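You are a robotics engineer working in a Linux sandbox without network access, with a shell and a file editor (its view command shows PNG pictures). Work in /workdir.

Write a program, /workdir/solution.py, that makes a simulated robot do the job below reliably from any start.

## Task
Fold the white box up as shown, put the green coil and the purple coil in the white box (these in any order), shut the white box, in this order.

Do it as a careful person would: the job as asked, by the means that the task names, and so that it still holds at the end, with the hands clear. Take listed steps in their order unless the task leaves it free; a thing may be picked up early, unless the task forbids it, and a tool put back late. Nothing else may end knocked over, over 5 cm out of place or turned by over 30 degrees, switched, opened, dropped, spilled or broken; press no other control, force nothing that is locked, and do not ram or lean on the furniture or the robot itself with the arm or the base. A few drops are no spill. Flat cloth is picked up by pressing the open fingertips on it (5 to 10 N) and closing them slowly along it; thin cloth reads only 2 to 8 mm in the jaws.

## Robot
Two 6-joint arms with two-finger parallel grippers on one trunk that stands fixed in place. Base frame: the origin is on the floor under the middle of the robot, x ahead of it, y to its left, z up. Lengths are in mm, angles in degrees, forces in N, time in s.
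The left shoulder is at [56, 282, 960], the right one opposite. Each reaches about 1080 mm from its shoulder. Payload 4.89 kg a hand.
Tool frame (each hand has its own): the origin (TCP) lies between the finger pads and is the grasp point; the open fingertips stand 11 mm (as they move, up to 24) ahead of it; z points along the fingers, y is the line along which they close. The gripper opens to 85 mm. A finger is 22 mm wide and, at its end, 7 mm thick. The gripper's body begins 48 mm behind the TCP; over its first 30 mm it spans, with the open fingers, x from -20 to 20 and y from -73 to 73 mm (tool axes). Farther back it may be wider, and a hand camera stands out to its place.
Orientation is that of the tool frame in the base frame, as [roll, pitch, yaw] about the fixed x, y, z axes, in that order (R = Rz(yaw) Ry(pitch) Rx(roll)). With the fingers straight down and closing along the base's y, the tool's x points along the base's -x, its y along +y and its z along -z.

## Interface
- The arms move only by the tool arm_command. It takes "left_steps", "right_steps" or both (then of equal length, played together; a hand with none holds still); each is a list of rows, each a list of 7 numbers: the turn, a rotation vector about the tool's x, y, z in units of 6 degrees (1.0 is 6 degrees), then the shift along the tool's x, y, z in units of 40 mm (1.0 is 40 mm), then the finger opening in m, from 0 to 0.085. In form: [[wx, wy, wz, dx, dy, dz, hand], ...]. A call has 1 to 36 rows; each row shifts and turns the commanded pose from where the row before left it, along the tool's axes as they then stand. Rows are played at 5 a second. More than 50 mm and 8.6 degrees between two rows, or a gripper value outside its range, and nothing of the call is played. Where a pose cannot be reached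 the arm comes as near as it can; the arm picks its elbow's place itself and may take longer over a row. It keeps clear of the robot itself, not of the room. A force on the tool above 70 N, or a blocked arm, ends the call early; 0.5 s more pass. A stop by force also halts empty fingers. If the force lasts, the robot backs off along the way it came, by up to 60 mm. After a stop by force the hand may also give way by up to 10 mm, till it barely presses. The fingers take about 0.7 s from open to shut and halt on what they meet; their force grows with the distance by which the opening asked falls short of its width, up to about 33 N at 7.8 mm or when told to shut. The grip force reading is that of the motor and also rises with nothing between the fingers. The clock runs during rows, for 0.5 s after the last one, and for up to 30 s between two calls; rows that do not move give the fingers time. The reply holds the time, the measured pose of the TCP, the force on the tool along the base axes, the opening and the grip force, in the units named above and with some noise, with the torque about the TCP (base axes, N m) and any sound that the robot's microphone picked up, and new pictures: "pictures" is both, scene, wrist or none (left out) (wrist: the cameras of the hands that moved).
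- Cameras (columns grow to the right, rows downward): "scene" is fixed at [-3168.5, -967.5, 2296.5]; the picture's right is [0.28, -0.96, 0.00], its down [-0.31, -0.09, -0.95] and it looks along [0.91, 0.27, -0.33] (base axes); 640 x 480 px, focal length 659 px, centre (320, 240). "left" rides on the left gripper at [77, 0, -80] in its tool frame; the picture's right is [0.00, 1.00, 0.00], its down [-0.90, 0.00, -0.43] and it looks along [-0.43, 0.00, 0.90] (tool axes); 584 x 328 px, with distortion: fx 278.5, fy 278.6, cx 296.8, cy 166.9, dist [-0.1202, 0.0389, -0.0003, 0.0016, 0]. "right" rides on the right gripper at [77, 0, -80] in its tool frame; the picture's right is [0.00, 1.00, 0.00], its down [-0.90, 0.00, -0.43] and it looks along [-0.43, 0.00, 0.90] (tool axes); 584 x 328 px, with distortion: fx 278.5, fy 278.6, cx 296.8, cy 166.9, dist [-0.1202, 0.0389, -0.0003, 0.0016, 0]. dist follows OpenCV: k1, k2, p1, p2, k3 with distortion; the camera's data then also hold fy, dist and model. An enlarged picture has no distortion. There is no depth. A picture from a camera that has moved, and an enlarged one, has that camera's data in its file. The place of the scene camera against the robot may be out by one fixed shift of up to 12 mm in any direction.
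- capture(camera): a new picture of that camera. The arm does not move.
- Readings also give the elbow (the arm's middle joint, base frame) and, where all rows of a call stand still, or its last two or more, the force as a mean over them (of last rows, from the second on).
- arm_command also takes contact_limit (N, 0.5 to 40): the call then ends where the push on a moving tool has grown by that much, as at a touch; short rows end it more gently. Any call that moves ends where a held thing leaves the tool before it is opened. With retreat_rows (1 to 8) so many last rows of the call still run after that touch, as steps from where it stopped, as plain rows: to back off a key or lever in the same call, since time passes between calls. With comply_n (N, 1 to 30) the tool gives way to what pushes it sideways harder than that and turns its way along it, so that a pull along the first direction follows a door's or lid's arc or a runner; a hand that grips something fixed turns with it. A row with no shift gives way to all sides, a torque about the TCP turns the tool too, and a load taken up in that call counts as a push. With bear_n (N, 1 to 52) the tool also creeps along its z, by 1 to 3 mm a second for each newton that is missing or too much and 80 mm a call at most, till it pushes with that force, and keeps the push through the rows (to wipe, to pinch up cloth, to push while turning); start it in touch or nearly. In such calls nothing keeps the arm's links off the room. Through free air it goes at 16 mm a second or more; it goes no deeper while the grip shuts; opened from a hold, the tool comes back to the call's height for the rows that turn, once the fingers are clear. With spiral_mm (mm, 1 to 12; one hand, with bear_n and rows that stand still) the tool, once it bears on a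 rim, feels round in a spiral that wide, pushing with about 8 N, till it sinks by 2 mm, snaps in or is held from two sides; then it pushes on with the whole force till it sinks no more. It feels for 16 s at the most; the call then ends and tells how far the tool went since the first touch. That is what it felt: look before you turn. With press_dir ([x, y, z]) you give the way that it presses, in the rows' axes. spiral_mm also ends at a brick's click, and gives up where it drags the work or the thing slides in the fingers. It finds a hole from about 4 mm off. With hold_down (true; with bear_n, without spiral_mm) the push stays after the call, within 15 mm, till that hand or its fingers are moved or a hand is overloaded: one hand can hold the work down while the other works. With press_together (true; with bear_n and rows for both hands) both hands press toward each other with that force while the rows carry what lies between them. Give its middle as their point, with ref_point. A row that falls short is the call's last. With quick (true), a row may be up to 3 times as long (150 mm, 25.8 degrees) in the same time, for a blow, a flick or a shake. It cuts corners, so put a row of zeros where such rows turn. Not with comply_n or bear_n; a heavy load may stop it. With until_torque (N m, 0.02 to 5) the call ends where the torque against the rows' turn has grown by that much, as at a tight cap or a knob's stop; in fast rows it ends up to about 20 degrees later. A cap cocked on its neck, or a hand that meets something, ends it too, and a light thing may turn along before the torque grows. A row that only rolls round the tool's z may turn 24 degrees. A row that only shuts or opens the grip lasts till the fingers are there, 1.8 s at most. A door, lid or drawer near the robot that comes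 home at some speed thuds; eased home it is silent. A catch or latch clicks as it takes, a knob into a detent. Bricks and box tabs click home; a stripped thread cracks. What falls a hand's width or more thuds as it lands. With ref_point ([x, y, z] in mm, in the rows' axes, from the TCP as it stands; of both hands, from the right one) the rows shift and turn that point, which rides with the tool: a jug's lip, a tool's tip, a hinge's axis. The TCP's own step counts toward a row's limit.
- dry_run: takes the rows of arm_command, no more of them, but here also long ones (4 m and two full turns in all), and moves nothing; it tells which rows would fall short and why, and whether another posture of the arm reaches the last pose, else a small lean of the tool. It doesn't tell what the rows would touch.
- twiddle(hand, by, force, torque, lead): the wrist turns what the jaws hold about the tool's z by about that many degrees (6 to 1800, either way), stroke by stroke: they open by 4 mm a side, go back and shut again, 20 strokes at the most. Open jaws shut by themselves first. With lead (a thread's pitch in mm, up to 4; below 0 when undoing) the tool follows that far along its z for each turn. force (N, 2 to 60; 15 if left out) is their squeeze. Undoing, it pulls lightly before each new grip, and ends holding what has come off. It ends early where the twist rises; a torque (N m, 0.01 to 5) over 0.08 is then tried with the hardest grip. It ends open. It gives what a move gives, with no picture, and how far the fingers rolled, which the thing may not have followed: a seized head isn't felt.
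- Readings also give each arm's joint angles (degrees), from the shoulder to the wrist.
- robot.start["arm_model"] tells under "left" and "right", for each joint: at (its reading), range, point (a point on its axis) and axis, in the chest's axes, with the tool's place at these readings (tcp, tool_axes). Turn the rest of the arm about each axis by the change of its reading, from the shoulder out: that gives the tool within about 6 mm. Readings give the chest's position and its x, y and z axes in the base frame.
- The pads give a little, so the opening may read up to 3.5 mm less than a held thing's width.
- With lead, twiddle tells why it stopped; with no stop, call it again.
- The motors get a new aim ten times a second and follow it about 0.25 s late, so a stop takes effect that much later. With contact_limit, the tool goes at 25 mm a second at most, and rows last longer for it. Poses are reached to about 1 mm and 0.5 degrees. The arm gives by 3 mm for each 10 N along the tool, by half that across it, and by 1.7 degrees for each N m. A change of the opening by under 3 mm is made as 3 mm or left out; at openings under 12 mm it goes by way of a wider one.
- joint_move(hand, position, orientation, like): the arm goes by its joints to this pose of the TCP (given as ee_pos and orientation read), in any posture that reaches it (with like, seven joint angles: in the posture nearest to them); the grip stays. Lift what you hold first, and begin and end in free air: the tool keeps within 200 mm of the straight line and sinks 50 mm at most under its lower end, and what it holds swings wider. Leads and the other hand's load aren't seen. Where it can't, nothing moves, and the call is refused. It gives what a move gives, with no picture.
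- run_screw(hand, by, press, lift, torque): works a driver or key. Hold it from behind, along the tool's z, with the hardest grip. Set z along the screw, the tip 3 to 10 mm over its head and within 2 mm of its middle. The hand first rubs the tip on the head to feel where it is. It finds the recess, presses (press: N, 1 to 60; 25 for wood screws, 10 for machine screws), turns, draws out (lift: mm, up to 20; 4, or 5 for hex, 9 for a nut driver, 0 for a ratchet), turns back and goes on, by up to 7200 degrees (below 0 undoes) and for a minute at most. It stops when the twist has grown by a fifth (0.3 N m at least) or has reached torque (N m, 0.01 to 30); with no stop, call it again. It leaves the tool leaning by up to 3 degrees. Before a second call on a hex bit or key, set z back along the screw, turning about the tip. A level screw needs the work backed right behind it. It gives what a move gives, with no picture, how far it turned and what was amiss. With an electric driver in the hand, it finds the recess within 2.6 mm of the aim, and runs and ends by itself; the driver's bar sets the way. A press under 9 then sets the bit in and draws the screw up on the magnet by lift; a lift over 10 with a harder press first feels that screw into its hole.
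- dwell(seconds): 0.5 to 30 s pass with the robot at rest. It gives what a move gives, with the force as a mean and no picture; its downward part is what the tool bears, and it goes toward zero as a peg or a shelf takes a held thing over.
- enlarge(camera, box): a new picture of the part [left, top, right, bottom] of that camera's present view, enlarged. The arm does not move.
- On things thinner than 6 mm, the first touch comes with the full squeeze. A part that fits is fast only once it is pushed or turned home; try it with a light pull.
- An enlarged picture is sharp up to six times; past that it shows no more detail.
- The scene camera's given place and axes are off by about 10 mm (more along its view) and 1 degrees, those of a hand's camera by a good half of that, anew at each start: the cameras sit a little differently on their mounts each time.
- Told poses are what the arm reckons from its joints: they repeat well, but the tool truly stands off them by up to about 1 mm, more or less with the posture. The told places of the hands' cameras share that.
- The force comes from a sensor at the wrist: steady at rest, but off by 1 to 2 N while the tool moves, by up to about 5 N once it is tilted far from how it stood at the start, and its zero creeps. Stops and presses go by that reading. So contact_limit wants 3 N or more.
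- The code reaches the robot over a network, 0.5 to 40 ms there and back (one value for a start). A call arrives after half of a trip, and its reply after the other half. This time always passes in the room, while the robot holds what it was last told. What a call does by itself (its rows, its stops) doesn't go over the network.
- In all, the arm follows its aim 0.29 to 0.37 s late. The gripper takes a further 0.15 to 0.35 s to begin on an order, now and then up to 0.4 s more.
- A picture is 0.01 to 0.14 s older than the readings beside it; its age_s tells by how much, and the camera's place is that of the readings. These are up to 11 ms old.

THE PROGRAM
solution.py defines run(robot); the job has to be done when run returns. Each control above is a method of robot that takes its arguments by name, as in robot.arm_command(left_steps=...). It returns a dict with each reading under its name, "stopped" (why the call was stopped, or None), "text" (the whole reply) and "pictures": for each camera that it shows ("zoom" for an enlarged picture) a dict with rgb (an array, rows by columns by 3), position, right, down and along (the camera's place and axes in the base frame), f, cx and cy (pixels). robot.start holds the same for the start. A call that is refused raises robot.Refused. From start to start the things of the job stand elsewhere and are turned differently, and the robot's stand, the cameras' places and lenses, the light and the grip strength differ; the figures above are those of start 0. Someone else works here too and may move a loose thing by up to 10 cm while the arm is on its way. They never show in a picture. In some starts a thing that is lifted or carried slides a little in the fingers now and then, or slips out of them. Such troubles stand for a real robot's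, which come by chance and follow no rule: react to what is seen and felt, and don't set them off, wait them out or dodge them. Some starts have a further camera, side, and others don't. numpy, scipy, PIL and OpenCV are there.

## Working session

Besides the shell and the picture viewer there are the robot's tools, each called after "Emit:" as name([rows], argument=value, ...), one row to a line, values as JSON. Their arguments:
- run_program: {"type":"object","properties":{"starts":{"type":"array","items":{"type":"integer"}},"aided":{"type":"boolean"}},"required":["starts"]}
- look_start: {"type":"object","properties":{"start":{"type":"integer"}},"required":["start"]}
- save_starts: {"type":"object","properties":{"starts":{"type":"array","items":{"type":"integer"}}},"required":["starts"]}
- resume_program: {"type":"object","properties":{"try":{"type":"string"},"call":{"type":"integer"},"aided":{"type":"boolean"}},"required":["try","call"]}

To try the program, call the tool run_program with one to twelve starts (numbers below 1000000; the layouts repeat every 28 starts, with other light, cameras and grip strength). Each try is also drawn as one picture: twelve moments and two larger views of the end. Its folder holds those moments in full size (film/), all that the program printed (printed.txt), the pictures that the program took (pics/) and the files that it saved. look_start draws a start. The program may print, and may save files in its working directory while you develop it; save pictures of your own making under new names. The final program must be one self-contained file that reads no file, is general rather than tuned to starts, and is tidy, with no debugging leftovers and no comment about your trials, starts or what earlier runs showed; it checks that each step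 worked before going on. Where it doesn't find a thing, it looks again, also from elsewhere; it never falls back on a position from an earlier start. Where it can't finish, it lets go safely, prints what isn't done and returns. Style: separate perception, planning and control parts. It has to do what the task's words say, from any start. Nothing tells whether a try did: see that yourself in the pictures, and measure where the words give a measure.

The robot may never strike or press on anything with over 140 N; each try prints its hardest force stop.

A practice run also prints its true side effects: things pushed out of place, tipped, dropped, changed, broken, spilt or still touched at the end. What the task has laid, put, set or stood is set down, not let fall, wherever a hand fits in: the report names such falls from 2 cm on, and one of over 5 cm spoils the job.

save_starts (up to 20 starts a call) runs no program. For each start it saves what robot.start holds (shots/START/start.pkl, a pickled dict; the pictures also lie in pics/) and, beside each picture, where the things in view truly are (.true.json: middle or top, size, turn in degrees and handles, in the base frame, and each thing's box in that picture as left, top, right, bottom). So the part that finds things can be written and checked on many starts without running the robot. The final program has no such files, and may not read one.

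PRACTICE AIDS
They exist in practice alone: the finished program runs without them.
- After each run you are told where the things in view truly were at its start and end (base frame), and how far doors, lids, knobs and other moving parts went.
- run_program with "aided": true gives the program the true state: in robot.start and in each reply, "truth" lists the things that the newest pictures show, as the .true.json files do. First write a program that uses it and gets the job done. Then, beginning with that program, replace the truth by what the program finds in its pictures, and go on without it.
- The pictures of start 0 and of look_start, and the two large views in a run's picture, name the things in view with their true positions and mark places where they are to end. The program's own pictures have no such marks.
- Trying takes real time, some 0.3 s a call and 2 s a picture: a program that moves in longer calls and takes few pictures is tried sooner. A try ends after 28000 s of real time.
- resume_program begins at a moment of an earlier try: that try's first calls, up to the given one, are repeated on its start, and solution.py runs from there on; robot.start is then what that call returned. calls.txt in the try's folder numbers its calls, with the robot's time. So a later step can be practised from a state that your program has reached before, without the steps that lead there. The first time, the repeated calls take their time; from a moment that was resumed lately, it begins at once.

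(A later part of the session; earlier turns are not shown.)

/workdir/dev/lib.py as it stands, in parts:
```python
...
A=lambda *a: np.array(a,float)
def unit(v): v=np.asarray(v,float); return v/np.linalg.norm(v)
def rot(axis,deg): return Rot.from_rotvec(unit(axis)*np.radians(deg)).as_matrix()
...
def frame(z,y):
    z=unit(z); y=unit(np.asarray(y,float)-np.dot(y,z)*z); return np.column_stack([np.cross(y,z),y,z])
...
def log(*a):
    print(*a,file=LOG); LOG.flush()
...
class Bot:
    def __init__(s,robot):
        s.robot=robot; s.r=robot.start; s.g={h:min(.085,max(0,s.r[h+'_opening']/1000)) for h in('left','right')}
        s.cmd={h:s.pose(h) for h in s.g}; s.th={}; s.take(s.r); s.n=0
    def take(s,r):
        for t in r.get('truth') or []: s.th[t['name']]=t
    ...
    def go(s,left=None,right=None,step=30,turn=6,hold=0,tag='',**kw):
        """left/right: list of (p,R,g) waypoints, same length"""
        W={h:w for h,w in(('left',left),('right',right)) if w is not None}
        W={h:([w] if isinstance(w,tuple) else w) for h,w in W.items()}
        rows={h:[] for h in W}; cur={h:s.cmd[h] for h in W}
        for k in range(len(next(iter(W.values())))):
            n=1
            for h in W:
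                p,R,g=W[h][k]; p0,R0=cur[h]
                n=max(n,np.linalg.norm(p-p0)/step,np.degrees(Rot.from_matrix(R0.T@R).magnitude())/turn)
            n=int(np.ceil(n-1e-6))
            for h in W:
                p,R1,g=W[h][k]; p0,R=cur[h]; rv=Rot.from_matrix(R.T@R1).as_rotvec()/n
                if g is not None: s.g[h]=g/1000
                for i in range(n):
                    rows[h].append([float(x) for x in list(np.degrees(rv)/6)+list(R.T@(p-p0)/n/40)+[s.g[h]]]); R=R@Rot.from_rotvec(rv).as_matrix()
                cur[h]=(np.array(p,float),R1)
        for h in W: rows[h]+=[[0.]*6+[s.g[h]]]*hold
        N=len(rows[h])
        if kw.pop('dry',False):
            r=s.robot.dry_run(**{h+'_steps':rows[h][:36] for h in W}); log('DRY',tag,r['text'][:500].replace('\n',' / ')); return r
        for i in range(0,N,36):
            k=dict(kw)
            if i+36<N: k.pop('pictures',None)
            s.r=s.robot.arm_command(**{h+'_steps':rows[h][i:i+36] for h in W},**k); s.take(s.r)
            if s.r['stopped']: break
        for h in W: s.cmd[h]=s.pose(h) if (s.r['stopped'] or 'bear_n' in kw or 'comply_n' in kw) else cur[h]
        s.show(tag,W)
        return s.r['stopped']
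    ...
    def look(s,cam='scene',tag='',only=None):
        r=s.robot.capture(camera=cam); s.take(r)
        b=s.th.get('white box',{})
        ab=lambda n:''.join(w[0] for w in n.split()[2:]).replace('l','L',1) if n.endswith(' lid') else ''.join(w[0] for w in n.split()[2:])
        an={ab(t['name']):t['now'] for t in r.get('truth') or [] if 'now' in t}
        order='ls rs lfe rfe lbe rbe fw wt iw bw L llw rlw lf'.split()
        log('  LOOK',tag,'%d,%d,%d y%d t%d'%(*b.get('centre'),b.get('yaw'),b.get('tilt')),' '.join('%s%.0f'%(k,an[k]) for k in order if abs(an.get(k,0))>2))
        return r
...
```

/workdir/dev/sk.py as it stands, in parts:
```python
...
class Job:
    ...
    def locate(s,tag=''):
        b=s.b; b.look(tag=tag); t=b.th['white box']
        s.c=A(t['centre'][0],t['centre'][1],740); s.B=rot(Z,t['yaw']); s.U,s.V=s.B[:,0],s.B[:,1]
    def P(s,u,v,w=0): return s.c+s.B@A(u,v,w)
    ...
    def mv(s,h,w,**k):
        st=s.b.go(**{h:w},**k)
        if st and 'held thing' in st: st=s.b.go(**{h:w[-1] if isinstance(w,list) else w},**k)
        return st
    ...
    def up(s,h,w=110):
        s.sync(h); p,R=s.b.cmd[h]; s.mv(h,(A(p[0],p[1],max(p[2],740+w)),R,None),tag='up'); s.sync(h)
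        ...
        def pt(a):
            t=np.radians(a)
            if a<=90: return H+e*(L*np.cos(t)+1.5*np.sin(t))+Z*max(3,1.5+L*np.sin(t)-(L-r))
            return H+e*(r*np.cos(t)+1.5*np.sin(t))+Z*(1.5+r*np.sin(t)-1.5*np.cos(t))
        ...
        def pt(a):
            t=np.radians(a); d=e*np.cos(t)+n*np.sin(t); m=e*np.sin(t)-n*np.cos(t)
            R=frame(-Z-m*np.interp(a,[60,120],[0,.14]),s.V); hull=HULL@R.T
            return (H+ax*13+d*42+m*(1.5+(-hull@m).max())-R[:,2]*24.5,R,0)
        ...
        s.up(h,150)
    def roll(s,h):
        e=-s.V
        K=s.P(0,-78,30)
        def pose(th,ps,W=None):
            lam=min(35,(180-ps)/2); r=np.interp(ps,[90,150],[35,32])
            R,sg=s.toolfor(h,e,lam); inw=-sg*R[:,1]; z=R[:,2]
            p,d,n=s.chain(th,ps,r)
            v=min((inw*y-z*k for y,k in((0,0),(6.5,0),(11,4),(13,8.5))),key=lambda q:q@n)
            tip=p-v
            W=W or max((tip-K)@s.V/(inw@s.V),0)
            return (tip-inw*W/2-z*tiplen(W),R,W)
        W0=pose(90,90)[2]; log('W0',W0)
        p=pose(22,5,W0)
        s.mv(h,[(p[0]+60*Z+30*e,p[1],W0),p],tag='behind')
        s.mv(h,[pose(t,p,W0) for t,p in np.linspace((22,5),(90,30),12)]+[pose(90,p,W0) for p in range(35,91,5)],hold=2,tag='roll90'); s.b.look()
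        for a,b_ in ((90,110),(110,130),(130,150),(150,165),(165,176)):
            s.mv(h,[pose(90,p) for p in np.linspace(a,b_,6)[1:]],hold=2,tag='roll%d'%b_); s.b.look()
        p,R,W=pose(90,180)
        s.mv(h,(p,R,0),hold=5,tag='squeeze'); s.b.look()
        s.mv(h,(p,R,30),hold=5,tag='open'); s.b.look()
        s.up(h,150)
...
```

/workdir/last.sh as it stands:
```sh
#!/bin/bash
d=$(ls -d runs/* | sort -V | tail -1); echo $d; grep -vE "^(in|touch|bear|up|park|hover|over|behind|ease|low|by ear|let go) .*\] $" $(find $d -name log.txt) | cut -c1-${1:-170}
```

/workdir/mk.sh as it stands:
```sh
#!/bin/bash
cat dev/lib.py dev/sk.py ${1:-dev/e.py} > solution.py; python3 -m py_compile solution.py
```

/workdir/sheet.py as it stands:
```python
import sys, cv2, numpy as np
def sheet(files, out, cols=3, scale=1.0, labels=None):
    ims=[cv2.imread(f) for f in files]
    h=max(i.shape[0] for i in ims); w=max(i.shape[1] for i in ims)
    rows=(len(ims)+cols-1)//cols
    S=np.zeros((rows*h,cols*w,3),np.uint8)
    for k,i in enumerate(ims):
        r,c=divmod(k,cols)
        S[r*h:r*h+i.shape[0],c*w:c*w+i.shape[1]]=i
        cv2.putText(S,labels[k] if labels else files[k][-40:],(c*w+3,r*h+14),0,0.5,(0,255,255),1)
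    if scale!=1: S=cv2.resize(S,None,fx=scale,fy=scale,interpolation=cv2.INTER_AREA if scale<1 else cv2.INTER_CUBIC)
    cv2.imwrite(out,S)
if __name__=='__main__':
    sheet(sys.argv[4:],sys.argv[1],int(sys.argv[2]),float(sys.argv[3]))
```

```bash
cd /workdir; sed -n 108,118p runs/019_start2/calls.txt; grep -nE "^(up|behind) t=21" runs/019_start2/log.txt | cut -c1-50
cat > dev/e.py <<'E'
def run(robot):
    j=Job(robot); j.locate(); s=j; b=j.b
    s.up('left',130)
    R=frame(-Z,s.U); R=R if R[:,0]@s.V>0 else frame(-Z,-s.U)
    at=s.P(0,76,54+11)
    s.mv('left',[(at+70*Z,R,85),(at+8*Z,R,85)],tag='hover '); b.look()
    s.mv('left',b.cmd['left']+(85,),tag='press',bear_n=8,hold=6); b.look()
    s.mv('left',b.cmd['left']+(74,),tag='press',bear_n=20,hold=8,hold_down=True); b.look()
    j.locate()
    j.roll('right'); j.locate('rolled')
E
./mk.sh
```

```text
108 211.1 s capture
109 214.2 s arm_command
110 214.3 s capture
111 215.6 s arm_command
112 215.6 s capture
113 217.7 s arm_command
114 223.7 s arm_command
115 223.7 s capture
116 225.8 s arm_command
117 225.8 s capture
118 228.2 s arm_command
94:up t=216 R p[668.0, -70.7, 890.4] e[0.7, 0.1, 0
97:behind t=218 R p[668.9, -121.2, 768.6] e[0.4, -
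```

Emit:
resume_program(try="019_start2", call=112, aided=true)

```text
start 2: the program ran to its end; ended at 254 s after 29 calls; force stops 0; side effects: strap box right back ear is still touched; strap box left back ear is still touched; picture: runs/022_start2/film.png
truly, at the start (base frame, mm): white box middle [804.0, 107.0, 741.0], turned -2.0 degrees; coil middle [717.0, -217.0, 752.0], turned 16.0 degrees; white box inside top [804.0, 109.0, 743.0], turned -2.0 degrees; coil middle [910.0, -164.0, 752.0], turned 82.0 degrees; white box left lid wing middle [720.0, 312.0, 741.0], turned to 0.0 degrees (shut 90.0, open 0.0); white box left back ear middle [706.0, 212.0, 741.0], turned to 0.0 degrees (shut 90.0, open 0.0); white box left side middle [702.0, 111.0, 741.0], turned to -0.0 degrees (shut 90.0, open 0.0); white box lid middle [812.0, 306.0, 741.0], turned to 0.0 degrees (shut 90.0, open 0.0); white box back wall middle [808.0, 209.0, 741.0], turned to -0.0 degrees (shut 90.0, open 0.0); white box lid flap middle [815.0, 398.0, 741.0], turned to 0.0 degrees (shut 90.0, open 0.0); white box left front ear middle [699.0, 8.0, 741.0], turned to -0.0 degrees (shut 90.0, open 0.0); white box right lid wing middle [903.0, 306.0, 741.0], turned to 0.0 degrees (shut 90.0, open 0.0); white box right back ear middle [910.0, 205.0, 741.0], turned to 0.0 degrees (shut 90.0, open 0.0); white box inner wall middle [798.0, -53.0, 741.0], turned to 0.0 degrees (shut 90.0, open 0.0); white box wall top middle [799.0, -24.0, 741.0], turned to -0.0 degrees (shut 90.0, open 0.0)
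truly, at the end (base frame, mm): white box middle [673.0, 80.0, 742.0], turned -1.0 degrees; coil middle [717.0, -217.0, 752.0], turned 16.0 degrees; white box inside top [673.0, 82.0, 743.0], turned -1.0 degrees; coil middle [910.0, -164.0, 752.0], turned 82.0 degrees; white box left back ear middle [628.0, 157.0, 766.0], turned to 85.0 degrees (shut 90.0, open 0.0); white box right back ear middle [722.0, 155.0, 766.0], turned to 84.3 degrees (shut 90.0, open 0.0); white box back wall middle [676.0, 183.0, 741.0], turned to 0.1 degrees (shut 90.0, open 0.0); white box wall top middle [671.0, 5.0, 795.0], turned to 45.8 degrees (shut 90.0, open 0.0); white box left side middle [597.0, 82.0, 767.0], turned to 92.0 degrees (shut 90.0, open 0.0); white box right side middle [749.0, 79.0, 767.0], turned to 91.9 degrees (shut 90.0, open 0.0); white box inner wall middle [671.0, 22.0, 778.0], turned to 98.6 degrees (shut 90.0, open 0.0); white box front wall middle [671.0, 3.0, 767.0], turned to 88.1 degrees (shut 90.0, open 0.0); white box right front ear middle [717.0, 6.0, 766.0], turned to 89.6 degrees (shut 90.0, open 0.0); white box lid middle [678.0, 280.0, 742.0], turned to -0.0 degrees (shut 90.0, open 0.0); white box left lid wing middle [587.0, 285.0, 742.0], turned to 0.0 degrees (shut 90.0, open 0.0); white box right lid wing middle [769.0, 280.0, 742.0], turned to 0.0 degrees (shut 90.0, open 0.0)
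truly, parts that move: white box left lid wing turns from 90 (shut) to 0 (open) degrees: 0 at the start, 0 to 0 on the way, 0 at the end; white box left back ear turns from 90 (shut) to 0 (open) degrees: 0 at the start, -42.8 to 159.8 on the way, 85 at the end; white box left side turns from 90 (shut) to 0 (open) degrees: -0 at the start, -1.4 to 150.3 on the way, 92 at the end; white box lid turns from 90 (shut) to 0 (open) degrees: 0 at the start, 0 to 0 on the way, -0 at the end; white box back wall turns from 90 (shut) to 0 (open) degrees: -0 at the start, -0 to 0.1 on the way, 0.1 at the end; white box lid flap turns from 90 (shut) to 0 (open) degrees: 0 at the start, 0 to 0 on the way, 0 at the end; white box left front ear turns from 90 (shut) to 0 (open) degrees: -0 at the start, -42.8 to 161.7 on the way, 89.6 at the end; white box right lid wing turns from 90 (shut) to 0 (open) degrees: 0 at the start, 0 to 0 on the way, 0 at the end
```

```bash
cd /workdir; ./last.sh 260 | head -40
```

```text
runs/022_start2
  LOOK  672,81,741 y-1 t0 ls84 rs82 lfe85 rfe84 lbe84 rbe84 fw40 wt2 iw20
  LOOK  672,81,742 y-1 t0 ls84 rs82 lfe85 rfe84 lbe84 rbe84 fw40 wt2 iw20
press t=224 L p[674.0, 156.9, 803.3] e[0.0, 0.0, 0.0] F[0.2, 0.8, 4.5] o86.0 | oF[-0.3, -0.5, -0.2] 
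  LOOK  672,81,741 y-1 t0 ls87 rs86 lfe85 rfe84 lbe84 rbe84 fw40 wt2 iw20
press t=227 L p[673.6, 156.9, 802.8] e[0.0, 0.0, 0.0] F[-2.9, 1.6, 20.3] o78.0 | oF[-0.3, -1.0, -0.8] 
  LOOK  672,81,741 y-1 t0 ls92 rs92 lfe88 rfe88 lbe84 rbe84 fw40 wt2 iw20
  LOOK  672,81,741 y-1 t0 ls92 rs92 lfe88 rfe88 lbe84 rbe84 fw40 wt2 iw20
W0 50.428154821884576
roll90 t=235 R p[671.2, 10.5, 803.2] e[0.4, -1.0, 1.3] F[-0.8, -3.2, 3.1] o51.5 | oF[-2.2, 1.2, 19.9] 
  LOOK  672,81,741 y-1 t0 ls92 rs92 lfe90 rfe90 lbe84 rbe84 fw90 wt36 iw51
roll110 t=238 R p[671.3, 10.3, 790.6] e[0.5, -0.1, 0.4] F[0.9, -0.2, 3.3] o48.8 | oF[-2.1, 0.8, 19.9] 
  LOOK  672,81,741 y-1 t0 ls92 rs92 lfe90 rfe90 lbe84 rbe84 fw90 wt49 iw58
roll130 t=240 R p[670.9, 10.5, 790.2] e[0.0, 0.0, 0.0] F[0.1, -0.1, 0.7] o38.0 | oF[-1.9, 1.1, 19.8] stopped in row 7 (right hand): the held thing left the tool; the comma
roll130 t=241 R p[671.3, 10.6, 790.1] e[0.5, 0.4, 1.5] F[-1.7, -0.8, 3.0] o38.0 | oF[-1.9, 0.9, 19.6] 
  LOOK  673,81,741 y-1 t0 ls92 rs92 lfe90 rfe90 lbe84 rbe84 fw90 wt53 iw72
roll150 t=243 R p[671.1, 9.6, 788.7] e[0.3, 0.2, 1.2] F[0.5, 0.3, 3.4] o26.9 | oF[-1.8, 0.7, 19.7] 
  LOOK  673,81,741 y-1 t0 ls92 rs92 lfe90 rfe90 lbe84 rbe84 fw90 wt53 iw94
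roll165 t=245 R p[671.1, 8.9, 787.0] e[0.4, 0.1, 0.7] F[1.8, 0.0, 1.9] o18.4 | oF[-1.9, 0.7, 20.0] 
  LOOK  673,81,741 y-1 t0 ls92 rs92 lfe90 rfe90 lbe85 rbe84 fw90 wt55 iw107
roll176 t=247 R p[671.1, 8.3, 786.2] e[0.4, 0.1, 0.5] F[1.5, 0.1, 2.0] o12.9 | oF[-1.7, 0.5, 19.8] 
  LOOK  673,80,741 y-1 t0 ls92 rs92 lfe90 rfe90 lbe85 rbe84 fw90 wt55 iw117
squeeze t=249 R p[671.0, 7.3, 785.6] e[0.3, -0.6, 0.1] F[1.7, -0.6, 1.6] o9.2 | oF[-1.4, 0.3, 19.9] 
  LOOK  673,80,741 y-1 t0 ls92 rs92 lfe90 rfe90 lbe85 rbe84 fw91 wt58 iw122
open t=252 R p[671.2, 7.9, 785.2] e[0.5, -0.0, -0.3] F[0.0, 2.3, -0.1] o30.4 | oF[-1.4, 0.3, 19.8] 
  LOOK  673,80,741 y-1 t0 ls92 rs92 lfe90 rfe90 lbe85 rbe84 fw89 wt49 iw110
  LOOK rolled 673,80,742 y-1 t0 ls92 rs92 lfe90 rfe90 lbe85 rbe84 fw88 wt46 iw99
```

```bash
cd /workdir; tail -3 runs/022_start2/calls.txt
python3 - <<'E'
s=open('dev/lib.py').read()
s=s.replace("s.g={h:min(.085,max(0,s.r[h+'_opening']/1000)) for h in('left','right')}","s.g={h:min(.085,max(0,s.r[h+'_opening']/1000)) for h in('left','right')}")
open('dev/lib.py','w').write(s)
E
cat > dev/e.py <<'E'
def run(robot):
    j=Job(robot); j.locate(); s=j; b=j.b; h='right'
    R=frame(-Z,s.V); at=s.P(0,-74,58+24.5)
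    s.mv(h,[(at+40*Z,R,0),(at+5*Z,R,0)],tag='hover ',hold=3); b.look()
    for n in (4,10,20,35,50):
        s.mv(h,b.cmd[h]+(0,),tag='press',bear_n=n,hold=10); b.look()
    s.up(h,110); b.look()
E
./mk.sh
```

```text
139 251.9 s capture
140 253.5 s arm_command
141 253.5 s capture
```

Emit:
resume_program(try="022_start2", call=141, aided=true)

```text
start 2: the program ran to its end; ended at 271 s after 15 calls; force stops 0; side effects: strap box right back ear is still touched; strap box left back ear is still touched; picture: runs/023_start2/film.png
truly, at the start (base frame, mm): white box middle [804.0, 107.0, 741.0], turned -2.0 degrees; coil middle [717.0, -217.0, 752.0], turned 16.0 degrees; white box inside top [804.0, 109.0, 743.0], turned -2.0 degrees; coil middle [910.0, -164.0, 752.0], turned 82.0 degrees; white box left lid wing middle [720.0, 312.0, 741.0], turned to 0.0 degrees (shut 90.0, open 0.0); white box left back ear middle [706.0, 212.0, 741.0], turned to 0.0 degrees (shut 90.0, open 0.0); white box left side middle [702.0, 111.0, 741.0], turned to -0.0 degrees (shut 90.0, open 0.0); white box lid middle [812.0, 306.0, 741.0], turned to 0.0 degrees (shut 90.0, open 0.0); white box back wall middle [808.0, 209.0, 741.0], turned to -0.0 degrees (shut 90.0, open 0.0); white box lid flap middle [815.0, 398.0, 741.0], turned to 0.0 degrees (shut 90.0, open 0.0); white box left front ear middle [699.0, 8.0, 741.0], turned to -0.0 degrees (shut 90.0, open 0.0); white box right lid wing middle [903.0, 306.0, 741.0], turned to 0.0 degrees (shut 90.0, open 0.0); white box right back ear middle [910.0, 205.0, 741.0], turned to 0.0 degrees (shut 90.0, open 0.0); white box inner wall middle [798.0, -53.0, 741.0], turned to 0.0 degrees (shut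 90.0, open 0.0); white box wall top middle [799.0, -24.0, 741.0], turned to -0.0 degrees (shut 90.0, open 0.0)
truly, at the end (base frame, mm): white box middle [673.0, 81.0, 742.0], turned -1.0 degrees; coil middle [717.0, -217.0, 752.0], turned 16.0 degrees; white box inside top [674.0, 82.0, 743.0], turned -1.0 degrees; coil middle [910.0, -164.0, 752.0], turned 82.0 degrees; white box wall top middle [672.0, 5.0, 793.0], turned to 79.3 degrees (shut 90.0, open 0.0); white box inner wall middle [672.0, 25.0, 776.0], turned to 61.0 degrees (shut 90.0, open 0.0); white box front wall middle [671.0, 3.0, 767.0], turned to 86.8 degrees (shut 90.0, open 0.0); white box left back ear middle [628.0, 158.0, 766.0], turned to 84.9 degrees (shut 90.0, open 0.0); white box right back ear middle [723.0, 156.0, 766.0], turned to 84.2 degrees (shut 90.0, open 0.0); white box back wall middle [676.0, 183.0, 741.0], turned to 0.0 degrees (shut 90.0, open 0.0); white box right front ear middle [718.0, 6.0, 766.0], turned to 89.5 degrees (shut 90.0, open 0.0); white box left front ear middle [625.0, 8.0, 766.0], turned to 89.5 degrees (shut 90.0, open 0.0); white box left side middle [598.0, 83.0, 767.0], turned to 91.7 degrees (shut 90.0, open 0.0); white box right side middle [749.0, 79.0, 767.0], turned to 91.7 degrees (shut 90.0, open 0.0); white box lid middle [679.0, 280.0, 741.0], turned to -0.0 degrees (shut 90.0, open 0.0); white box left lid wing middle [587.0, 285.0, 742.0], turned to 0.0 degrees (shut 90.0, open 0.0)
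truly, parts that move: white box left lid wing turns from 90 (shut) to 0 (open) degrees: 0 at the start, 0 to 0 on the way, 0 at the end; white box left back ear turns from 90 (shut) to 0 (open) degrees: 0 at the start, 0 to 85 on the way, 84.9 at the end; white box left side turns from 90 (shut) to 0 (open) degrees: -0 at the start, -0 to 92 on the way, 91.7 at the end; white box lid turns from 90 (shut) to 0 (open) degrees: 0 at the start, 0 to 0 on the way, -0 at the end; white box back wall turns from 90 (shut) to 0 (open) degrees: -0 at the start, -0 to 0.1 on the way, 0 at the end; white box lid flap turns from 90 (shut) to 0 (open) degrees: 0 at the start, 0 to 0 on the way, 0 at the end; white box left front ear turns from 90 (shut) to 0 (open) degrees: -0 at the start, -0 to 90 on the way, 89.5 at the end; white box right lid wing turns from 90 (shut) to 0 (open) degrees: 0 at the start, 0 to 0 on the way, 0 at the end
```

```bash
cd /workdir; ./last.sh 260 | head -40
```

```text
runs/023_start2
  LOOK  673,80,742 y-1 t0 ls92 rs92 lfe90 rfe90 lbe85 rbe84 fw88 wt46 iw98
  LOOK  673,80,742 y-1 t0 ls92 rs92 lfe90 rfe90 lbe85 rbe84 fw88 wt46 iw95
press t=258 R p[671.8, 4.9, 821.5] e[0.0, 0.0, 0.0] F[0.2, -1.4, 3.7] o0.0 | oF[-1.0, -0.2, 19.4] 
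  LOOK  673,80,741 y-1 t0 ls92 rs92 lfe90 rfe90 lbe85 rbe84 fw87 wt45 iw91
press t=261 R p[672.1, 5.0, 821.2] e[0.0, 0.0, 0.0] F[-2.1, -3.3, 10.8] o0.0 | oF[-0.9, 0.3, 19.1] 
  LOOK  673,81,741 y-1 t0 ls92 rs92 lfe90 rfe90 lbe85 rbe84 fw87 wt46 iw89
press t=264 R p[672.4, 5.3, 821.0] e[0.0, 0.0, 0.0] F[-4.8, -5.2, 20.7] o0.0 | oF[-0.9, -0.9, 20.1] 
  LOOK  673,81,741 y-1 t0 ls92 rs92 lfe90 rfe90 lbe85 rbe84 fw87 wt51 iw83
press t=267 R p[672.5, 6.3, 818.9] e[0.0, 0.0, 0.0] F[-6.6, -2.5, 33.8] o0.0 | oF[-0.8, -0.9, 19.8] 
  LOOK  673,81,741 y-1 t0 ls92 rs92 lfe90 rfe90 lbe85 rbe84 fw87 wt71 iw66
press t=270 R p[672.6, 6.8, 818.2] e[0.0, 0.0, 0.0] F[-11.3, -5.2, 50.6] o0.0 | oF[-0.4, -0.6, 19.3] 
  LOOK  673,81,741 y-1 t0 ls92 rs92 lfe90 rfe90 lbe85 rbe84 fw87 wt82 iw59
  LOOK  673,81,742 y-1 t0 ls92 rs92 lfe90 rfe90 lbe85 rbe84 fw87 wt79 iw61
```

```bash
cd /workdir; tail -1 runs/023_start2/calls.txt
python3 - <<'E'
s=open('dev/sk.py').read()
s=s.replace("def roll(s,h):","def roll(s,h,again=False):")
s=s.replace("""        p=pose(22,5,W0)
        s.mv(h,[(p[0]+60*Z+30*e,p[1],W0),p],tag='behind')
        s.mv(h,[pose(t,p,W0) for t,p in np.linspace((22,5),(90,30),12)]+[pose(90,p,W0) for p in range(35,91,5)],hold=2,tag='roll90'); s.b.look()
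        for a,b_ in ((90,110),(110,130),(130,150),(150,165),(165,176)):""","""        if again:
            p=pose(90,125); s.mv(h,[(p[0]+50*Z+20*e,p[1],p[2]),p],tag='behind')
        else:
            p=pose(22,5,W0)
            s.mv(h,[(p[0]+60*Z+30*e,p[1],W0),p],tag='behind')
            s.mv(h,[pose(t,p,W0) for t,p in np.linspace((22,5),(90,30),12)]+[pose(90,p,W0) for p in range(35,91,5)],hold=2,tag='roll90'); s.b.look()
        for a,b_ in ((90,110),(110,130),(130,150),(150,165),(165,176))[2*again:]:""")
open('dev/sk.py','w').write(s)
E
cat > dev/e.py <<'E'
def run(robot):
    j=Job(robot); j.locate(); s=j; b=j.b; h='right'
    j.roll(h,again=True); b.look()
E
./mk.sh
```

```text
156 271.4 s capture
```

Emit:
resume_program(try="023_start2", call=156, aided=true)

```text
start 2: the program ran to its end; ended at 288 s after 15 calls; force stops 0; side effects: strap box right back ear is still touched; strap box left back ear is still touched; picture: runs/024_start2/film.png
truly, at the start (base frame, mm): white box middle [804.0, 107.0, 741.0], turned -2.0 degrees; coil middle [717.0, -217.0, 752.0], turned 16.0 degrees; white box inside top [804.0, 109.0, 743.0], turned -2.0 degrees; coil middle [910.0, -164.0, 752.0], turned 82.0 degrees; white box left lid wing middle [720.0, 312.0, 741.0], turned to 0.0 degrees (shut 90.0, open 0.0); white box left back ear middle [706.0, 212.0, 741.0], turned to 0.0 degrees (shut 90.0, open 0.0); white box left side middle [702.0, 111.0, 741.0], turned to -0.0 degrees (shut 90.0, open 0.0); white box lid middle [812.0, 306.0, 741.0], turned to 0.0 degrees (shut 90.0, open 0.0); white box back wall middle [808.0, 209.0, 741.0], turned to -0.0 degrees (shut 90.0, open 0.0); white box lid flap middle [815.0, 398.0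, 741.0], turned to 0.0 degrees (shut 90.0, open 0.0); white box left front ear middle [699.0, 8.0, 741.0], turned to -0.0 degrees (shut 90.0, open 0.0); white box right lid wing middle [903.0, 306.0, 741.0], turned to 0.0 degrees (shut 90.0, open 0.0); white box right back ear middle [910.0, 205.0, 741.0], turned to 0.0 degrees (shut 90.0, open 0.0); white box inner wall middle [798.0, -53.0, 741.0], turned to 0.0 degrees (shut 90.0, open 0.0); white box wall top middle [799.0, -24.0, 741.0], turned to -0.0 degrees (shut 90.0, open 0.0)
truly, at the end (base frame, mm): white box middle [674.0, 81.0, 741.0], turned -2.0 degrees; coil middle [717.0, -217.0, 752.0], turned 16.0 degrees; white box inside top [674.0, 83.0, 743.0], turned -2.0 degrees; coil middle [910.0, -164.0, 752.0], turned 82.0 degrees; white box left back ear middle [628.0, 158.0, 766.0], turned to 85.7 degrees (shut 90.0, open 0.0); white box right back ear middle [723.0, 155.0, 766.0], turned to 84.9 degrees (shut 90.0, open 0.0); white box back wall middle [676.0, 183.0, 741.0], turned to 0.0 degrees (shut 90.0, open 0.0); white box wall top middle [672.0, 7.0, 794.0], turned to 63.2 degrees (shut 90.0, open 0.0); white box left side middle [598.0, 83.0, 767.0], turned to 91.9 degrees (shut 90.0, open 0.0); white box right side middle [749.0, 79.0, 767.0], turned to 91.9 degrees (shut 90.0, open 0.0); white box inner wall middle [672.0, 18.0, 772.0], turned to 97.6 degrees (shut 90.0, open 0.0); white box front wall middle [672.0, 4.0, 767.0], turned to 89.0 degrees (shut 90.0, open 0.0); white box lid middle [679.0, 280.0, 741.0], turned to -0.0 degrees (shut 90.0, open 0.0); white box left lid wing middle [588.0, 286.0, 742.0], turned to 0.0 degrees (shut 90.0, open 0.0); white box right lid wing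 middle [770.0, 281.0, 742.0], turned to 0.0 degrees (shut 90.0, open 0.0); white box lid flap middle [681.0, 372.0, 741.0], turned to 0.0 degrees (shut 90.0, open 0.0)
truly, parts that move: white box left lid wing turns from 90 (shut) to 0 (open) degrees: 0 at the start, 0 to 0 on the way, 0 at the end; white box left back ear turns from 90 (shut) to 0 (open) degrees: 0 at the start, 0 to 85.7 on the way, 85.7 at the end; white box left side turns from 90 (shut) to 0 (open) degrees: -0 at the start, -0 to 92 on the way, 91.9 at the end; white box lid turns from 90 (shut) to 0 (open) degrees: 0 at the start, 0 to 0 on the way, -0 at the end; white box back wall turns from 90 (shut) to 0 (open) degrees: -0 at the start, -0 to 0.5 on the way, 0 at the end; white box lid flap turns from 90 (shut) to 0 (open) degrees: 0 at the start, 0 to 0 on the way, 0 at the end; white box left front ear turns from 90 (shut) to 0 (open) degrees: -0 at the start, -0 to -0 on the way, -0 at the end; white box right lid wing turns from 90 (shut) to 0 (open) degrees: 0 at the start, 0 to 0 on the way, 0 at the end
```

```bash
cd /workdir; ./last.sh 260 | head -40
```

```text
runs/024_start2
  LOOK  673,81,742 y-1 t0 ls92 rs92 lbe85 rbe84 fw87 wt79 iw61
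W0 50.428154821884576
roll150 t=275 R p[671.9, 9.8, 788.2] e[0.0, 0.0, 0.0] F[0.5, -2.5, -0.5] o27.1 | oF[-1.1, 1.4, 19.3] stopped in row 7 (right hand): the held thing left the tool; the comma
roll150 t=278 R p[670.7, 9.3, 787.7] e[-1.1, -0.1, 0.2] F[1.5, -0.8, -0.3] o26.9 | oF[-1.0, 0.5, 19.4] 
  LOOK  674,81,742 y-2 t0 ls92 rs92 lbe86 rbe85 fw88 wt67 iw81
roll165 t=280 R p[671.0, 8.6, 787.0] e[-0.7, -0.2, 0.7] F[1.2, -0.6, -0.3] o18.4 | oF[-1.2, 0.2, 19.4] 
  LOOK  674,81,742 y-1 t0 ls92 rs92 lbe86 rbe85 fw88 wt66 iw97
roll176 t=282 R p[670.7, 8.5, 786.2] e[-1.0, 0.3, 0.5] F[1.4, 0.1, 1.1] o13.1 | oF[-1.1, 0.1, 19.1] 
  LOOK  674,81,741 y-2 t0 ls92 rs92 lbe86 rbe85 fw90 wt66 iw107
squeeze t=284 R p[671.0, 7.7, 786.5] e[-0.7, -0.2, 1.0] F[1.4, -1.2, 0.5] o9.2 | oF[-1.0, 0.3, 19.2] 
  LOOK  674,81,742 y-2 t0 ls92 rs92 lbe86 rbe85 fw90 wt67 iw113
open t=286 R p[671.2, 7.7, 786.1] e[-0.5, -0.2, 0.6] F[0.4, 0.1, 0.3] o30.4 | oF[-0.9, 0.3, 19.0] 
  LOOK  674,81,741 y-2 t0 ls92 rs92 lbe86 rbe85 fw89 wt65 iw102
  LOOK  674,81,741 y-2 t0 ls92 rs92 lbe86 rbe85 fw89 wt63 iw98
```

```bash
cd /workdir
python3 - <<'E'
import pickle,numpy as np
d=pickle.load(open('shots/2/start.pkl','rb'))
m=d['arm_model']['right']
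np.set_printoptions(precision=3,suppress=True)
print(type(m)); 
for k,v in (m.items() if isinstance(m,dict) else enumerate(m)): print(k,v)
E
ls shots/*/pics/*side*.png | head -30; python3 - <<'E'
import json,glob
for i in range(28):
    for f in sorted(glob.glob('/workdir/shots/%d/pics/000_s*.json'%i)):
        if 'true' in f: continue
        c=json.load(open(f)); p=c['position']
        import numpy as np
        d=np.linalg.norm(np.array(p)-[550,50,1050])
        if d<1500: print(i,f[-10:],[round(x) for x in p],round(d),c['f'])
E
```

```text
<class 'dict'>
at [11.53, 3.01, 0.0, 99.52, 102.57, 89.98, 11.57]
range [[-170.0, 170.0], [-95.0, 112.0], [0.0, 0.0], [2.0, 164.0], [-66.0, 273.0], [-170.0, 170.0], [-175.0, 175.0]]
point [[60.0, -420.0, 0.0], [32.4, -284.8, 0.0], [32.4, -284.8, 0.0], [80.5, -408.7, 424.4], [455.4, -332.2, 339.3], [430.0, -207.7, 339.3], [528.1, -187.7, 239.4]]
axis [[0.0, 0.0, 1.0], [-0.1999, 0.9798, 0.0], [0.0, 0.0, 0.0], [-0.1999, 0.9798, 0.0], [0.1999, -0.9798, 0.0], [-0.9798, -0.1999, -0.0007], [0.0006, 0.0005, -1.0]]
slides [False, False, False, False, False, False, False]
tcp [528.2, -187.6, 97.4]
tool_axes [[-1.0, 0.0006, -0.0006], [0.0006, 1.0, 0.0005], [0.0006, 0.0005, -1.0]]
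shots/17/pics/000_side.png
shots/19/pics/000_side.png
shots/21/pics/000_side.png
shots/25/pics/000_side.png
shots/26/pics/000_side.png
shots/3/pics/000_side.png
shots/4/pics/000_side.png
shots/5/pics/000_side.png
shots/8/pics/000_side.png
1 scene.json [12, 11, 1488] 694 316.1
2 scene.json [21, -16, 1504] 700 308.8
4 scene.json [16, 8, 1493] 695 248.7
4 _side.json [1055, -490, 2293] 1446 547.9
6 scene.json [12, 37, 1496] 700 257.8
7 scene.json [14, -18, 1492] 698 285.7
9 scene.json [17, 12, 1495] 695 268.1
10 scene.json [11, 14, 1486] 694 283.0
11 scene.json [17, 0, 1494] 696 322.6
12 scene.json [19, 5, 1497] 696 318.0
13 scene.json [15, 9, 1491] 695 266.2
14 scene.json [24, 20, 1513] 701 258.7
15 scene.json [24, 10, 1509] 699 281.6
16 scene.json [18, 8, 1496] 696 297.9
17 scene.json [345, -776, 2132] 1377 317.6
18 scene.json [16, 1, 1492] 695 315.0
19 scene.json [16, -5, 1493] 696 242.1
19 _side.json [1034, -702, 2087] 1370 547.9
20 scene.json [19, 1, 1498] 696 259.5
21 scene.json [14, 14, 1491] 695 286.2
21 _side.json [857, -652, 2180] 1365 547.9
22 scene.json [13, 15, 1490] 695 284.6
23 scene.json [16, 27, 1498] 698 297.1
24 scene.json [12, 23, 1490] 696 276.4
25 scene.json [14, 15, 1491] 695 275.7
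26 scene.json [19, 17, 1500] 697 267.4
27 scene.json [23, 6, 1506] 698 252.6
```

```bash
cd /workdir; cat > dev/e.py <<'E'
def run(robot):
    j=Job(robot); b=j.b
    c=robot.start['pictures']['scene']; al=A(*c['along']); rt=A(*c['right']); dn=A(*c['down']); P=A(*c['position'])
    p=P+al*640+dn*90+rt*60
    for k,(R,g) in enumerate(((frame(dn,rt),0),(frame(dn,al),0),(frame(dn,rt),85))):
        if k!=1 and R[:,0]@al>0: R=R@rot(Z,180)
        if k==1 and R[:,0]@rt>0: R=R@rot(Z,180)
        j.mv('right',(p,R,g),hold=4,tag='show')
        c=robot.capture(camera='scene')['pictures']['scene']
        q=p-dn*120-A(*c['position']); z=q@A(*c['along']); u=c['cx']+c['f']*(q@A(*c['right']))/z; v=c['cy']+c['f']*(q@A(*c['down']))/z
        e=robot.enlarge(camera='scene',box=[int(u-80),int(v-95),int(u+80),int(v+95)])['pictures']['zoom']
        im=np.ascontiguousarray(e['rgb'][:,:,::-1]); im=np.clip(255*(im/255.)**.6,0,255).astype(np.uint8)
        pp,RR=b.pose('right'); lat=RR[:,1] if k!=1 else RR[:,0]
        def pr(x):
            q=x-A(*e['position']); z=q@A(*e['along']); return int(e['cx']+e['f']*(q@A(*e['right']))/z),int(e['cy']+e['f']*(q@A(*e['down']))/z)
        for a in range(-100,101,20):
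            for t in range(-280,41,20): cv2.circle(im,pr(pp+lat*a+RR[:,2]*t),3 if a==0 and t%100==0 else 1,(0,255,255),-1)
        cv2.imwrite('hand%d.png'%k,im)
E
./mk.sh
```

```text
(no output)
```

Emit:
run_program(starts=[2], aided=true)

```text
start 2: the program ran to its end; ended at 13 s after 9 calls; force stops 0; side effects: none; picture: runs/025_start2/film.png
truly, at the start (base frame, mm): white box middle [804.0, 107.0, 741.0], turned -2.0 degrees; coil middle [717.0, -217.0, 752.0], turned 16.0 degrees; white box inside top [804.0, 109.0, 743.0], turned -2.0 degrees; coil middle [910.0, -164.0, 752.0], turned 82.0 degrees; white box left lid wing middle [720.0, 312.0, 741.0], turned to 0.0 degrees (shut 90.0, open 0.0); white box left back ear middle [706.0, 212.0, 741.0], turned to 0.0 degrees (shut 90.0, open 0.0); white box left side middle [702.0, 111.0, 741.0], turned to -0.0 degrees (shut 90.0, open 0.0); white box lid middle [812.0, 306.0, 741.0], turned to 0.0 degrees (shut 90.0, open 0.0); white box back wall middle [808.0, 209.0, 741.0], turned to -0.0 degrees (shut 90.0, open 0.0); white box lid flap middle [815.0, 398.0, 741.0], turned to 0.0 degrees (shut 90.0, open 0.0); white box left front ear middle [699.0, 8.0, 741.0], turned to -0.0 degrees (shut 90.0, open 0.0); white box right lid wing middle [903.0, 306.0, 741.0], turned to 0.0 degrees (shut 90.0, open 0.0); white box right back ear middle [910.0, 205.0, 741.0], turned to 0.0 degrees (shut 90.0, open 0.0); white box inner wall middle [798.0, -53.0, 741.0], turned to 0.0 degrees (shut 90.0, open 0.0); white box wall top middle [799.0, -24.0, 741.0], turned to -0.0 degrees (shut 90.0, open 0.0)
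truly, at the end (base frame, mm): white box middle [804.0, 107.0, 741.0], turned -2.0 degrees; coil middle [717.0, -217.0, 752.0], turned 16.0 degrees; white box inside top [804.0, 109.0, 743.0], turned -2.0 degrees; coil middle [910.0, -164.0, 752.0], turned 82.0 degrees; white box left lid wing middle [720.0, 312.0, 741.0], turned to 0.0 degrees (shut 90.0, open 0.0); white box left back ear middle [706.0, 212.0, 741.0], turned to 0.0 degrees (shut 90.0, open 0.0); white box left side middle [702.0, 111.0, 741.0], turned to -0.0 degrees (shut 90.0, open 0.0); white box lid middle [812.0, 306.0, 741.0], turned to 0.0 degrees (shut 90.0, open 0.0); white box back wall middle [808.0, 209.0, 741.0], turned to -0.0 degrees (shut 90.0, open 0.0); white box lid flap middle [815.0, 398.0, 741.0], turned to 0.0 degrees (shut 90.0, open 0.0); white box left front ear middle [699.0, 8.0, 741.0], turned to -0.0 degrees (shut 90.0, open 0.0); white box right lid wing middle [903.0, 306.0, 741.0], turned to 0.0 degrees (shut 90.0, open 0.0); white box right back ear middle [910.0, 205.0, 741.0], turned to 0.0 degrees (shut 90.0, open 0.0)
truly, parts that move: white box left lid wing turns from 90 (shut) to 0 (open) degrees: 0 at the start, 0 to 0 on the way, 0 at the end; white box left back ear turns from 90 (shut) to 0 (open) degrees: 0 at the start, 0 to 0 on the way, 0 at the end; white box left side turns from 90 (shut) to 0 (open) degrees: -0 at the start, -0 to -0 on the way, -0 at the end; white box lid turns from 90 (shut) to 0 (open) degrees: 0 at the start, 0 to 0 on the way, 0 at the end; white box back wall turns from 90 (shut) to 0 (open) degrees: -0 at the start, -0 to -0 on the way, -0 at the end; white box lid flap turns from 90 (shut) to 0 (open) degrees: 0 at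 the start, 0 to 0 on the way, 0 at the end; white box left front ear turns from 90 (shut) to 0 (open) degrees: -0 at the start, -0 to -0 on the way, -0 at the end; white box right lid wing turns from 90 (shut) to 0 (open) degrees: 0 at the start, 0 to 0 on the way, 0 at the end
```

```bash
cd /workdir; ./last.sh 200; d=$(ls -d runs/* | sort -V | tail -1); python3 sheet.py /tmp/a.png 3 1 $(find $d -name 'hand?.png' | sort); python3 -c "
import pickle
m=pickle.load(open('shots/2/start.pkl','rb'))['arm_model']['left']
for k,v in m.items(): print(k,v)"
```

```text
runs/025_start2
show t=3 R p[464.7, -142.0, 1047.7] e[0.1, 0.3, 0.2] F[0.2, -2.1, 1.1] o0.0 | oF[0.0, 0.0, -0.2] 
show t=8 R p[464.8, -142.0, 1047.7] e[0.2, 0.3, 0.2] F[0.2, -2.0, 0.8] o0.0 | oF[0.1, 0.0, -0.1] 
show t=13 R p[465.0, -142.1, 1047.6] e[0.4, 0.2, 0.1] F[-0.2, -1.9, 0.6] o84.9 | oF[0.3, 0.0, -0.1] 
at [-1.31, 7.31, 0.0, 102.11, 109.44, 90.05, -1.33]
range [[-170.0, 170.0], [-95.0, 112.0], [0.0, 0.0], [2.0, 164.0], [-66.0, 273.0], [-170.0, 170.0], [-175.0, 175.0]]
point [[60.0, 420.0, 0.0], [63.2, 282.0, 0.0], [63.2, 282.0, 0.0], [114.2, 414.2, 421.5], [483.8, 422.7, 291.2], [486.7, 295.8, 291.2], [586.8, 298.1, 191.2]]
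axis [[0.0, 0.0, -1.0], [-0.0229, 0.9997, 0.0], [0.0, 0.0, 0.0], [-0.0229, 0.9997, 0.0], [0.0229, -0.9997, 0.0], [0.9997, 0.0229, 0.0004], [-0.0003, -0.0008, 1.0]]
slides [False, False, False, False, False, False, False]
tcp [586.8, 298.2, 49.2]
tool_axes [[-1.0, 0.0003, -0.0003], [0.0003, 1.0, 0.0008], [0.0003, 0.0008, -1.0]]
```

View /tmp/a.png

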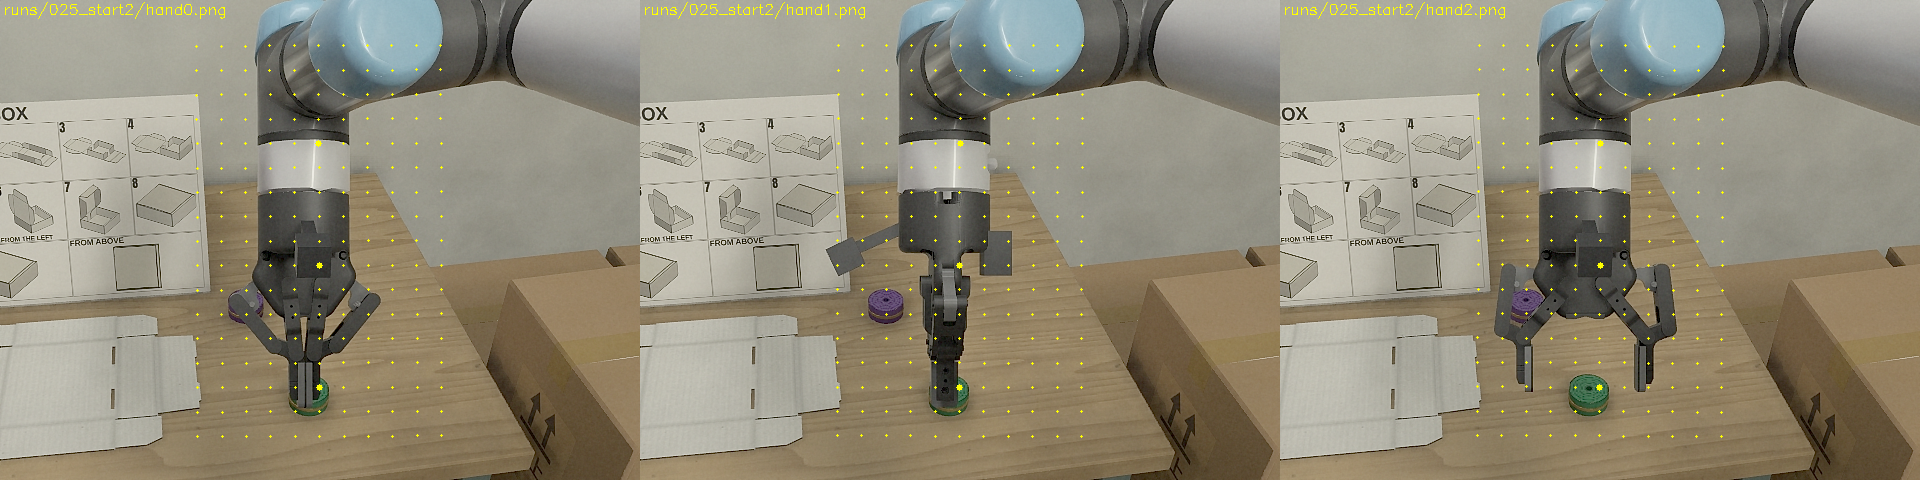

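```bash
cd /workdir
cat > dev/clear.py <<'E'
def hand_pts(g):
    P=[]; tl=11+57.15*(np.sqrt(1-(g/114.3-0.0924)**2)-0.759)
    for sy in(1,-1):
        for z in np.arange(tl-7,tl-44,-9):
            for x in(-4,4): P.append((x,sy*(g/2+6.5),z,7.5))
        a=A(sy*(g/2+12),tl-45); c=A(sy*(53+g*.13),-62-g*.3); d=A(sy*(25+g*.42),tl-47)
        for t in np.linspace(0,1,7):
            for q in(a+(A(sy*13,-70)-a)*t,d+(c-d)*t):
                for x in(-10,10): P.append((x,q[0],q[1],10))
    for y in(-24,0,24):
        for z in(-68,-85): P.append((0,y,z,21))
    for z in np.arange(-125,-255,-15): P.append((0,0,z,40))
    for z in(-105,):
        for x,y in((0,18),(0,-18),(18,0),(-18,0)): P.append((x,y,z,21))
    P+=[(83,0,-95,20),(60,0,-110,9),(48,0,-117,9),(-42,0,-95,20),(-42,0,-110,20)]
    return np.array(P,float)
class Kin:
    def __init__(s,m,chest):
        s.m=m; s.ix=[0,1,3,4,5,6]; s.q0=np.array(m['at'])[s.ix]; s.pt=np.array(m['point'])[s.ix]+chest; s.ax=np.array(m['axis'])[s.ix]
        s.p0=np.array(m['tcp'])+chest; s.R0=np.array(m['tool_axes']).T; s.rng=np.array(m['range'])[s.ix]; s.q=s.q0.copy()
    def fk(s,q):
        R=np.eye(3); t=np.zeros(3); pts=[]; axs=[]
        for i in range(6):
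            p=R@s.pt[i]+t; a=R@s.ax[i]; pts.append(p); axs.append(a); Q=rot(a,q[i]-s.q0[i]); R=Q@R; t=Q@(t-p)+p
        return R@s.p0+t,R@s.R0,np.array(pts),np.array(axs)
    def ik(s,p,R):
        q=s.q.copy()
        for it in range(80):
            pp,RR,pts,axs=s.fk(q); e=np.r_[p-pp,200*Rot.from_matrix(R@RR.T).as_rotvec()]
            if np.linalg.norm(e)<.3: break
            J=np.vstack([np.cross(axs,pp-pts).T,200*axs.T]); d=np.degrees(J.T@np.linalg.solve(J@J.T+100*np.eye(6),e))
            q=np.clip(q+d*min(1,15/np.abs(d).max()),s.rng[:,0],s.rng[:,1])
        s.q=q; return q,np.linalg.norm(e)
    def spheres(s,p,R,g):
        q,err=s.ik(p,R); _,_,pts,axs=s.fk(q); H=hand_pts(g); S=[np.c_[p+H[:,:3]@R.T,H[:,3]]]; w=p-242*R[:,2]
        seg=lambda a,b,r: np.c_[np.linspace(a,b,max(2,int(np.linalg.norm(a-b)/20))),np.full(max(2,int(np.linalg.norm(a-b)/20)),r)]
        S+=[seg(w-15*R[:,2],w,42),seg(w,pts[4]+15*unit(pts[4]-w),42),seg(pts[4],pts[3],42),seg(pts[3],pts[2],45)]
        return np.vstack(S),err
def gap(a,b):
    D=np.linalg.norm(a[:,None,:3]-b[None,:,:3],axis=2)-a[:,None,3]-b[None,:,3]; i,k=np.unravel_index(D.argmin(),D.shape); return D.min(),i,k
E
python3 - <<'E'
s=open('dev/lib.py').read()
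s=s.replace("s.th={}; s.take(s.r); s.n=0","s.th={}; s.take(s.r); s.n=0\n        import pickle; m=s.r.get('arm_model') or pickle.loads(bytes.fromhex(MODEL)); s.kin={h:Kin(m[h],A(0,0,960)) for h in s.g}")
s=s.replace("        N=len(rows[h])\n        if kw.pop","""        N=len(rows[h]); c={h:s.pose(h) if h not in W else s.cmd[h] for h in s.g}; worst=1e9; G={h:s.r[h+'_opening'] for h in s.g}; miss=0
        for i in range(N):
            for h in W:
                p,R=c[h]; r=rows[h][i]; c[h]=(p+R@A(*r[3:6])*40,R@Rot.from_rotvec(np.radians(A(*r[:3])*6)).as_matrix()); G[h]=r[6]*1000
            if i%2==0 or i==N-1:
                S={h:s.kin[h].spheres(*c[h],G[h]) for h in s.g}; worst=min(worst,gap(S['left'][0],S['right'][0])[0]); miss=max(miss,*[S[h][1] for h in W])
        if worst<25 or miss>2: log('   !! gap %.0f miss %.0f'%(worst,miss),tag)
        if worst<3: raise SystemExit
        if kw.pop""")
import pickle
m=pickle.load(open('shots/2/start.pkl','rb'))['arm_model']
s+="MODEL='%s'\n"%pickle.dumps(m).hex()
open('dev/lib.py','w').write(s)
E
sed -i 's#dev/lib.py dev/sk.py#dev/lib.py dev/clear.py dev/sk.py#' mk.sh
cat > dev/e.py <<'E'
def run(robot):
    j=Job(robot); j.locate(); s=j; b=j.b; h='right'
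    R=frame(-Z,s.U); R=R if R[:,0]@s.V<0 else frame(-Z,-s.U)
    at=s.P(0,-74,58+24.5)
    s.mv(h,[(at+40*Z,R,0),(at+5*Z,R,0)],tag='hover ',hold=3)
    s.mv(h,b.cmd[h]+(0,),tag='press',bear_n=25,hold=8,hold_down=True); b.look()
    h='left'; s.up(h,130); b.look()
    t=np.radians(52); R=frame(-Z*np.cos(t)-s.V*np.sin(t),s.V); T=R@A(0,0,24.5)
    s.mv(h,[(s.P(0,30,110)-T,R,0),(s.P(0,-35,30)-T,R,0),(s.P(0,-42,20)-T,R,0)],tag='hover '); b.look()
    for v in (-52,-60,-66):
        s.mv(h,(s.P(0,v,20)-T,R,0),tag='push',step=3,hold=2); b.look()
    P=b.cmd[h]
    for n in (35,50):
        b.go(right=b.cmd['right']+(0,),tag='press',bear_n=n,hold=8,hold_down=True); b.look()
    s.mv(h,(s.P(0,-70,20)-T,R,0),tag='push',step=3,hold=2); b.look()
    s.mv(h,[(s.P(0,-35,30)-T,R,0),(s.P(0,30,110)-T,R,0)],tag='back'); b.look()
    s.up('right',130); b.look()
E
./mk.sh; tail -1 runs/024_start2/calls.txt
```

```text
171 287.7 s capture
```

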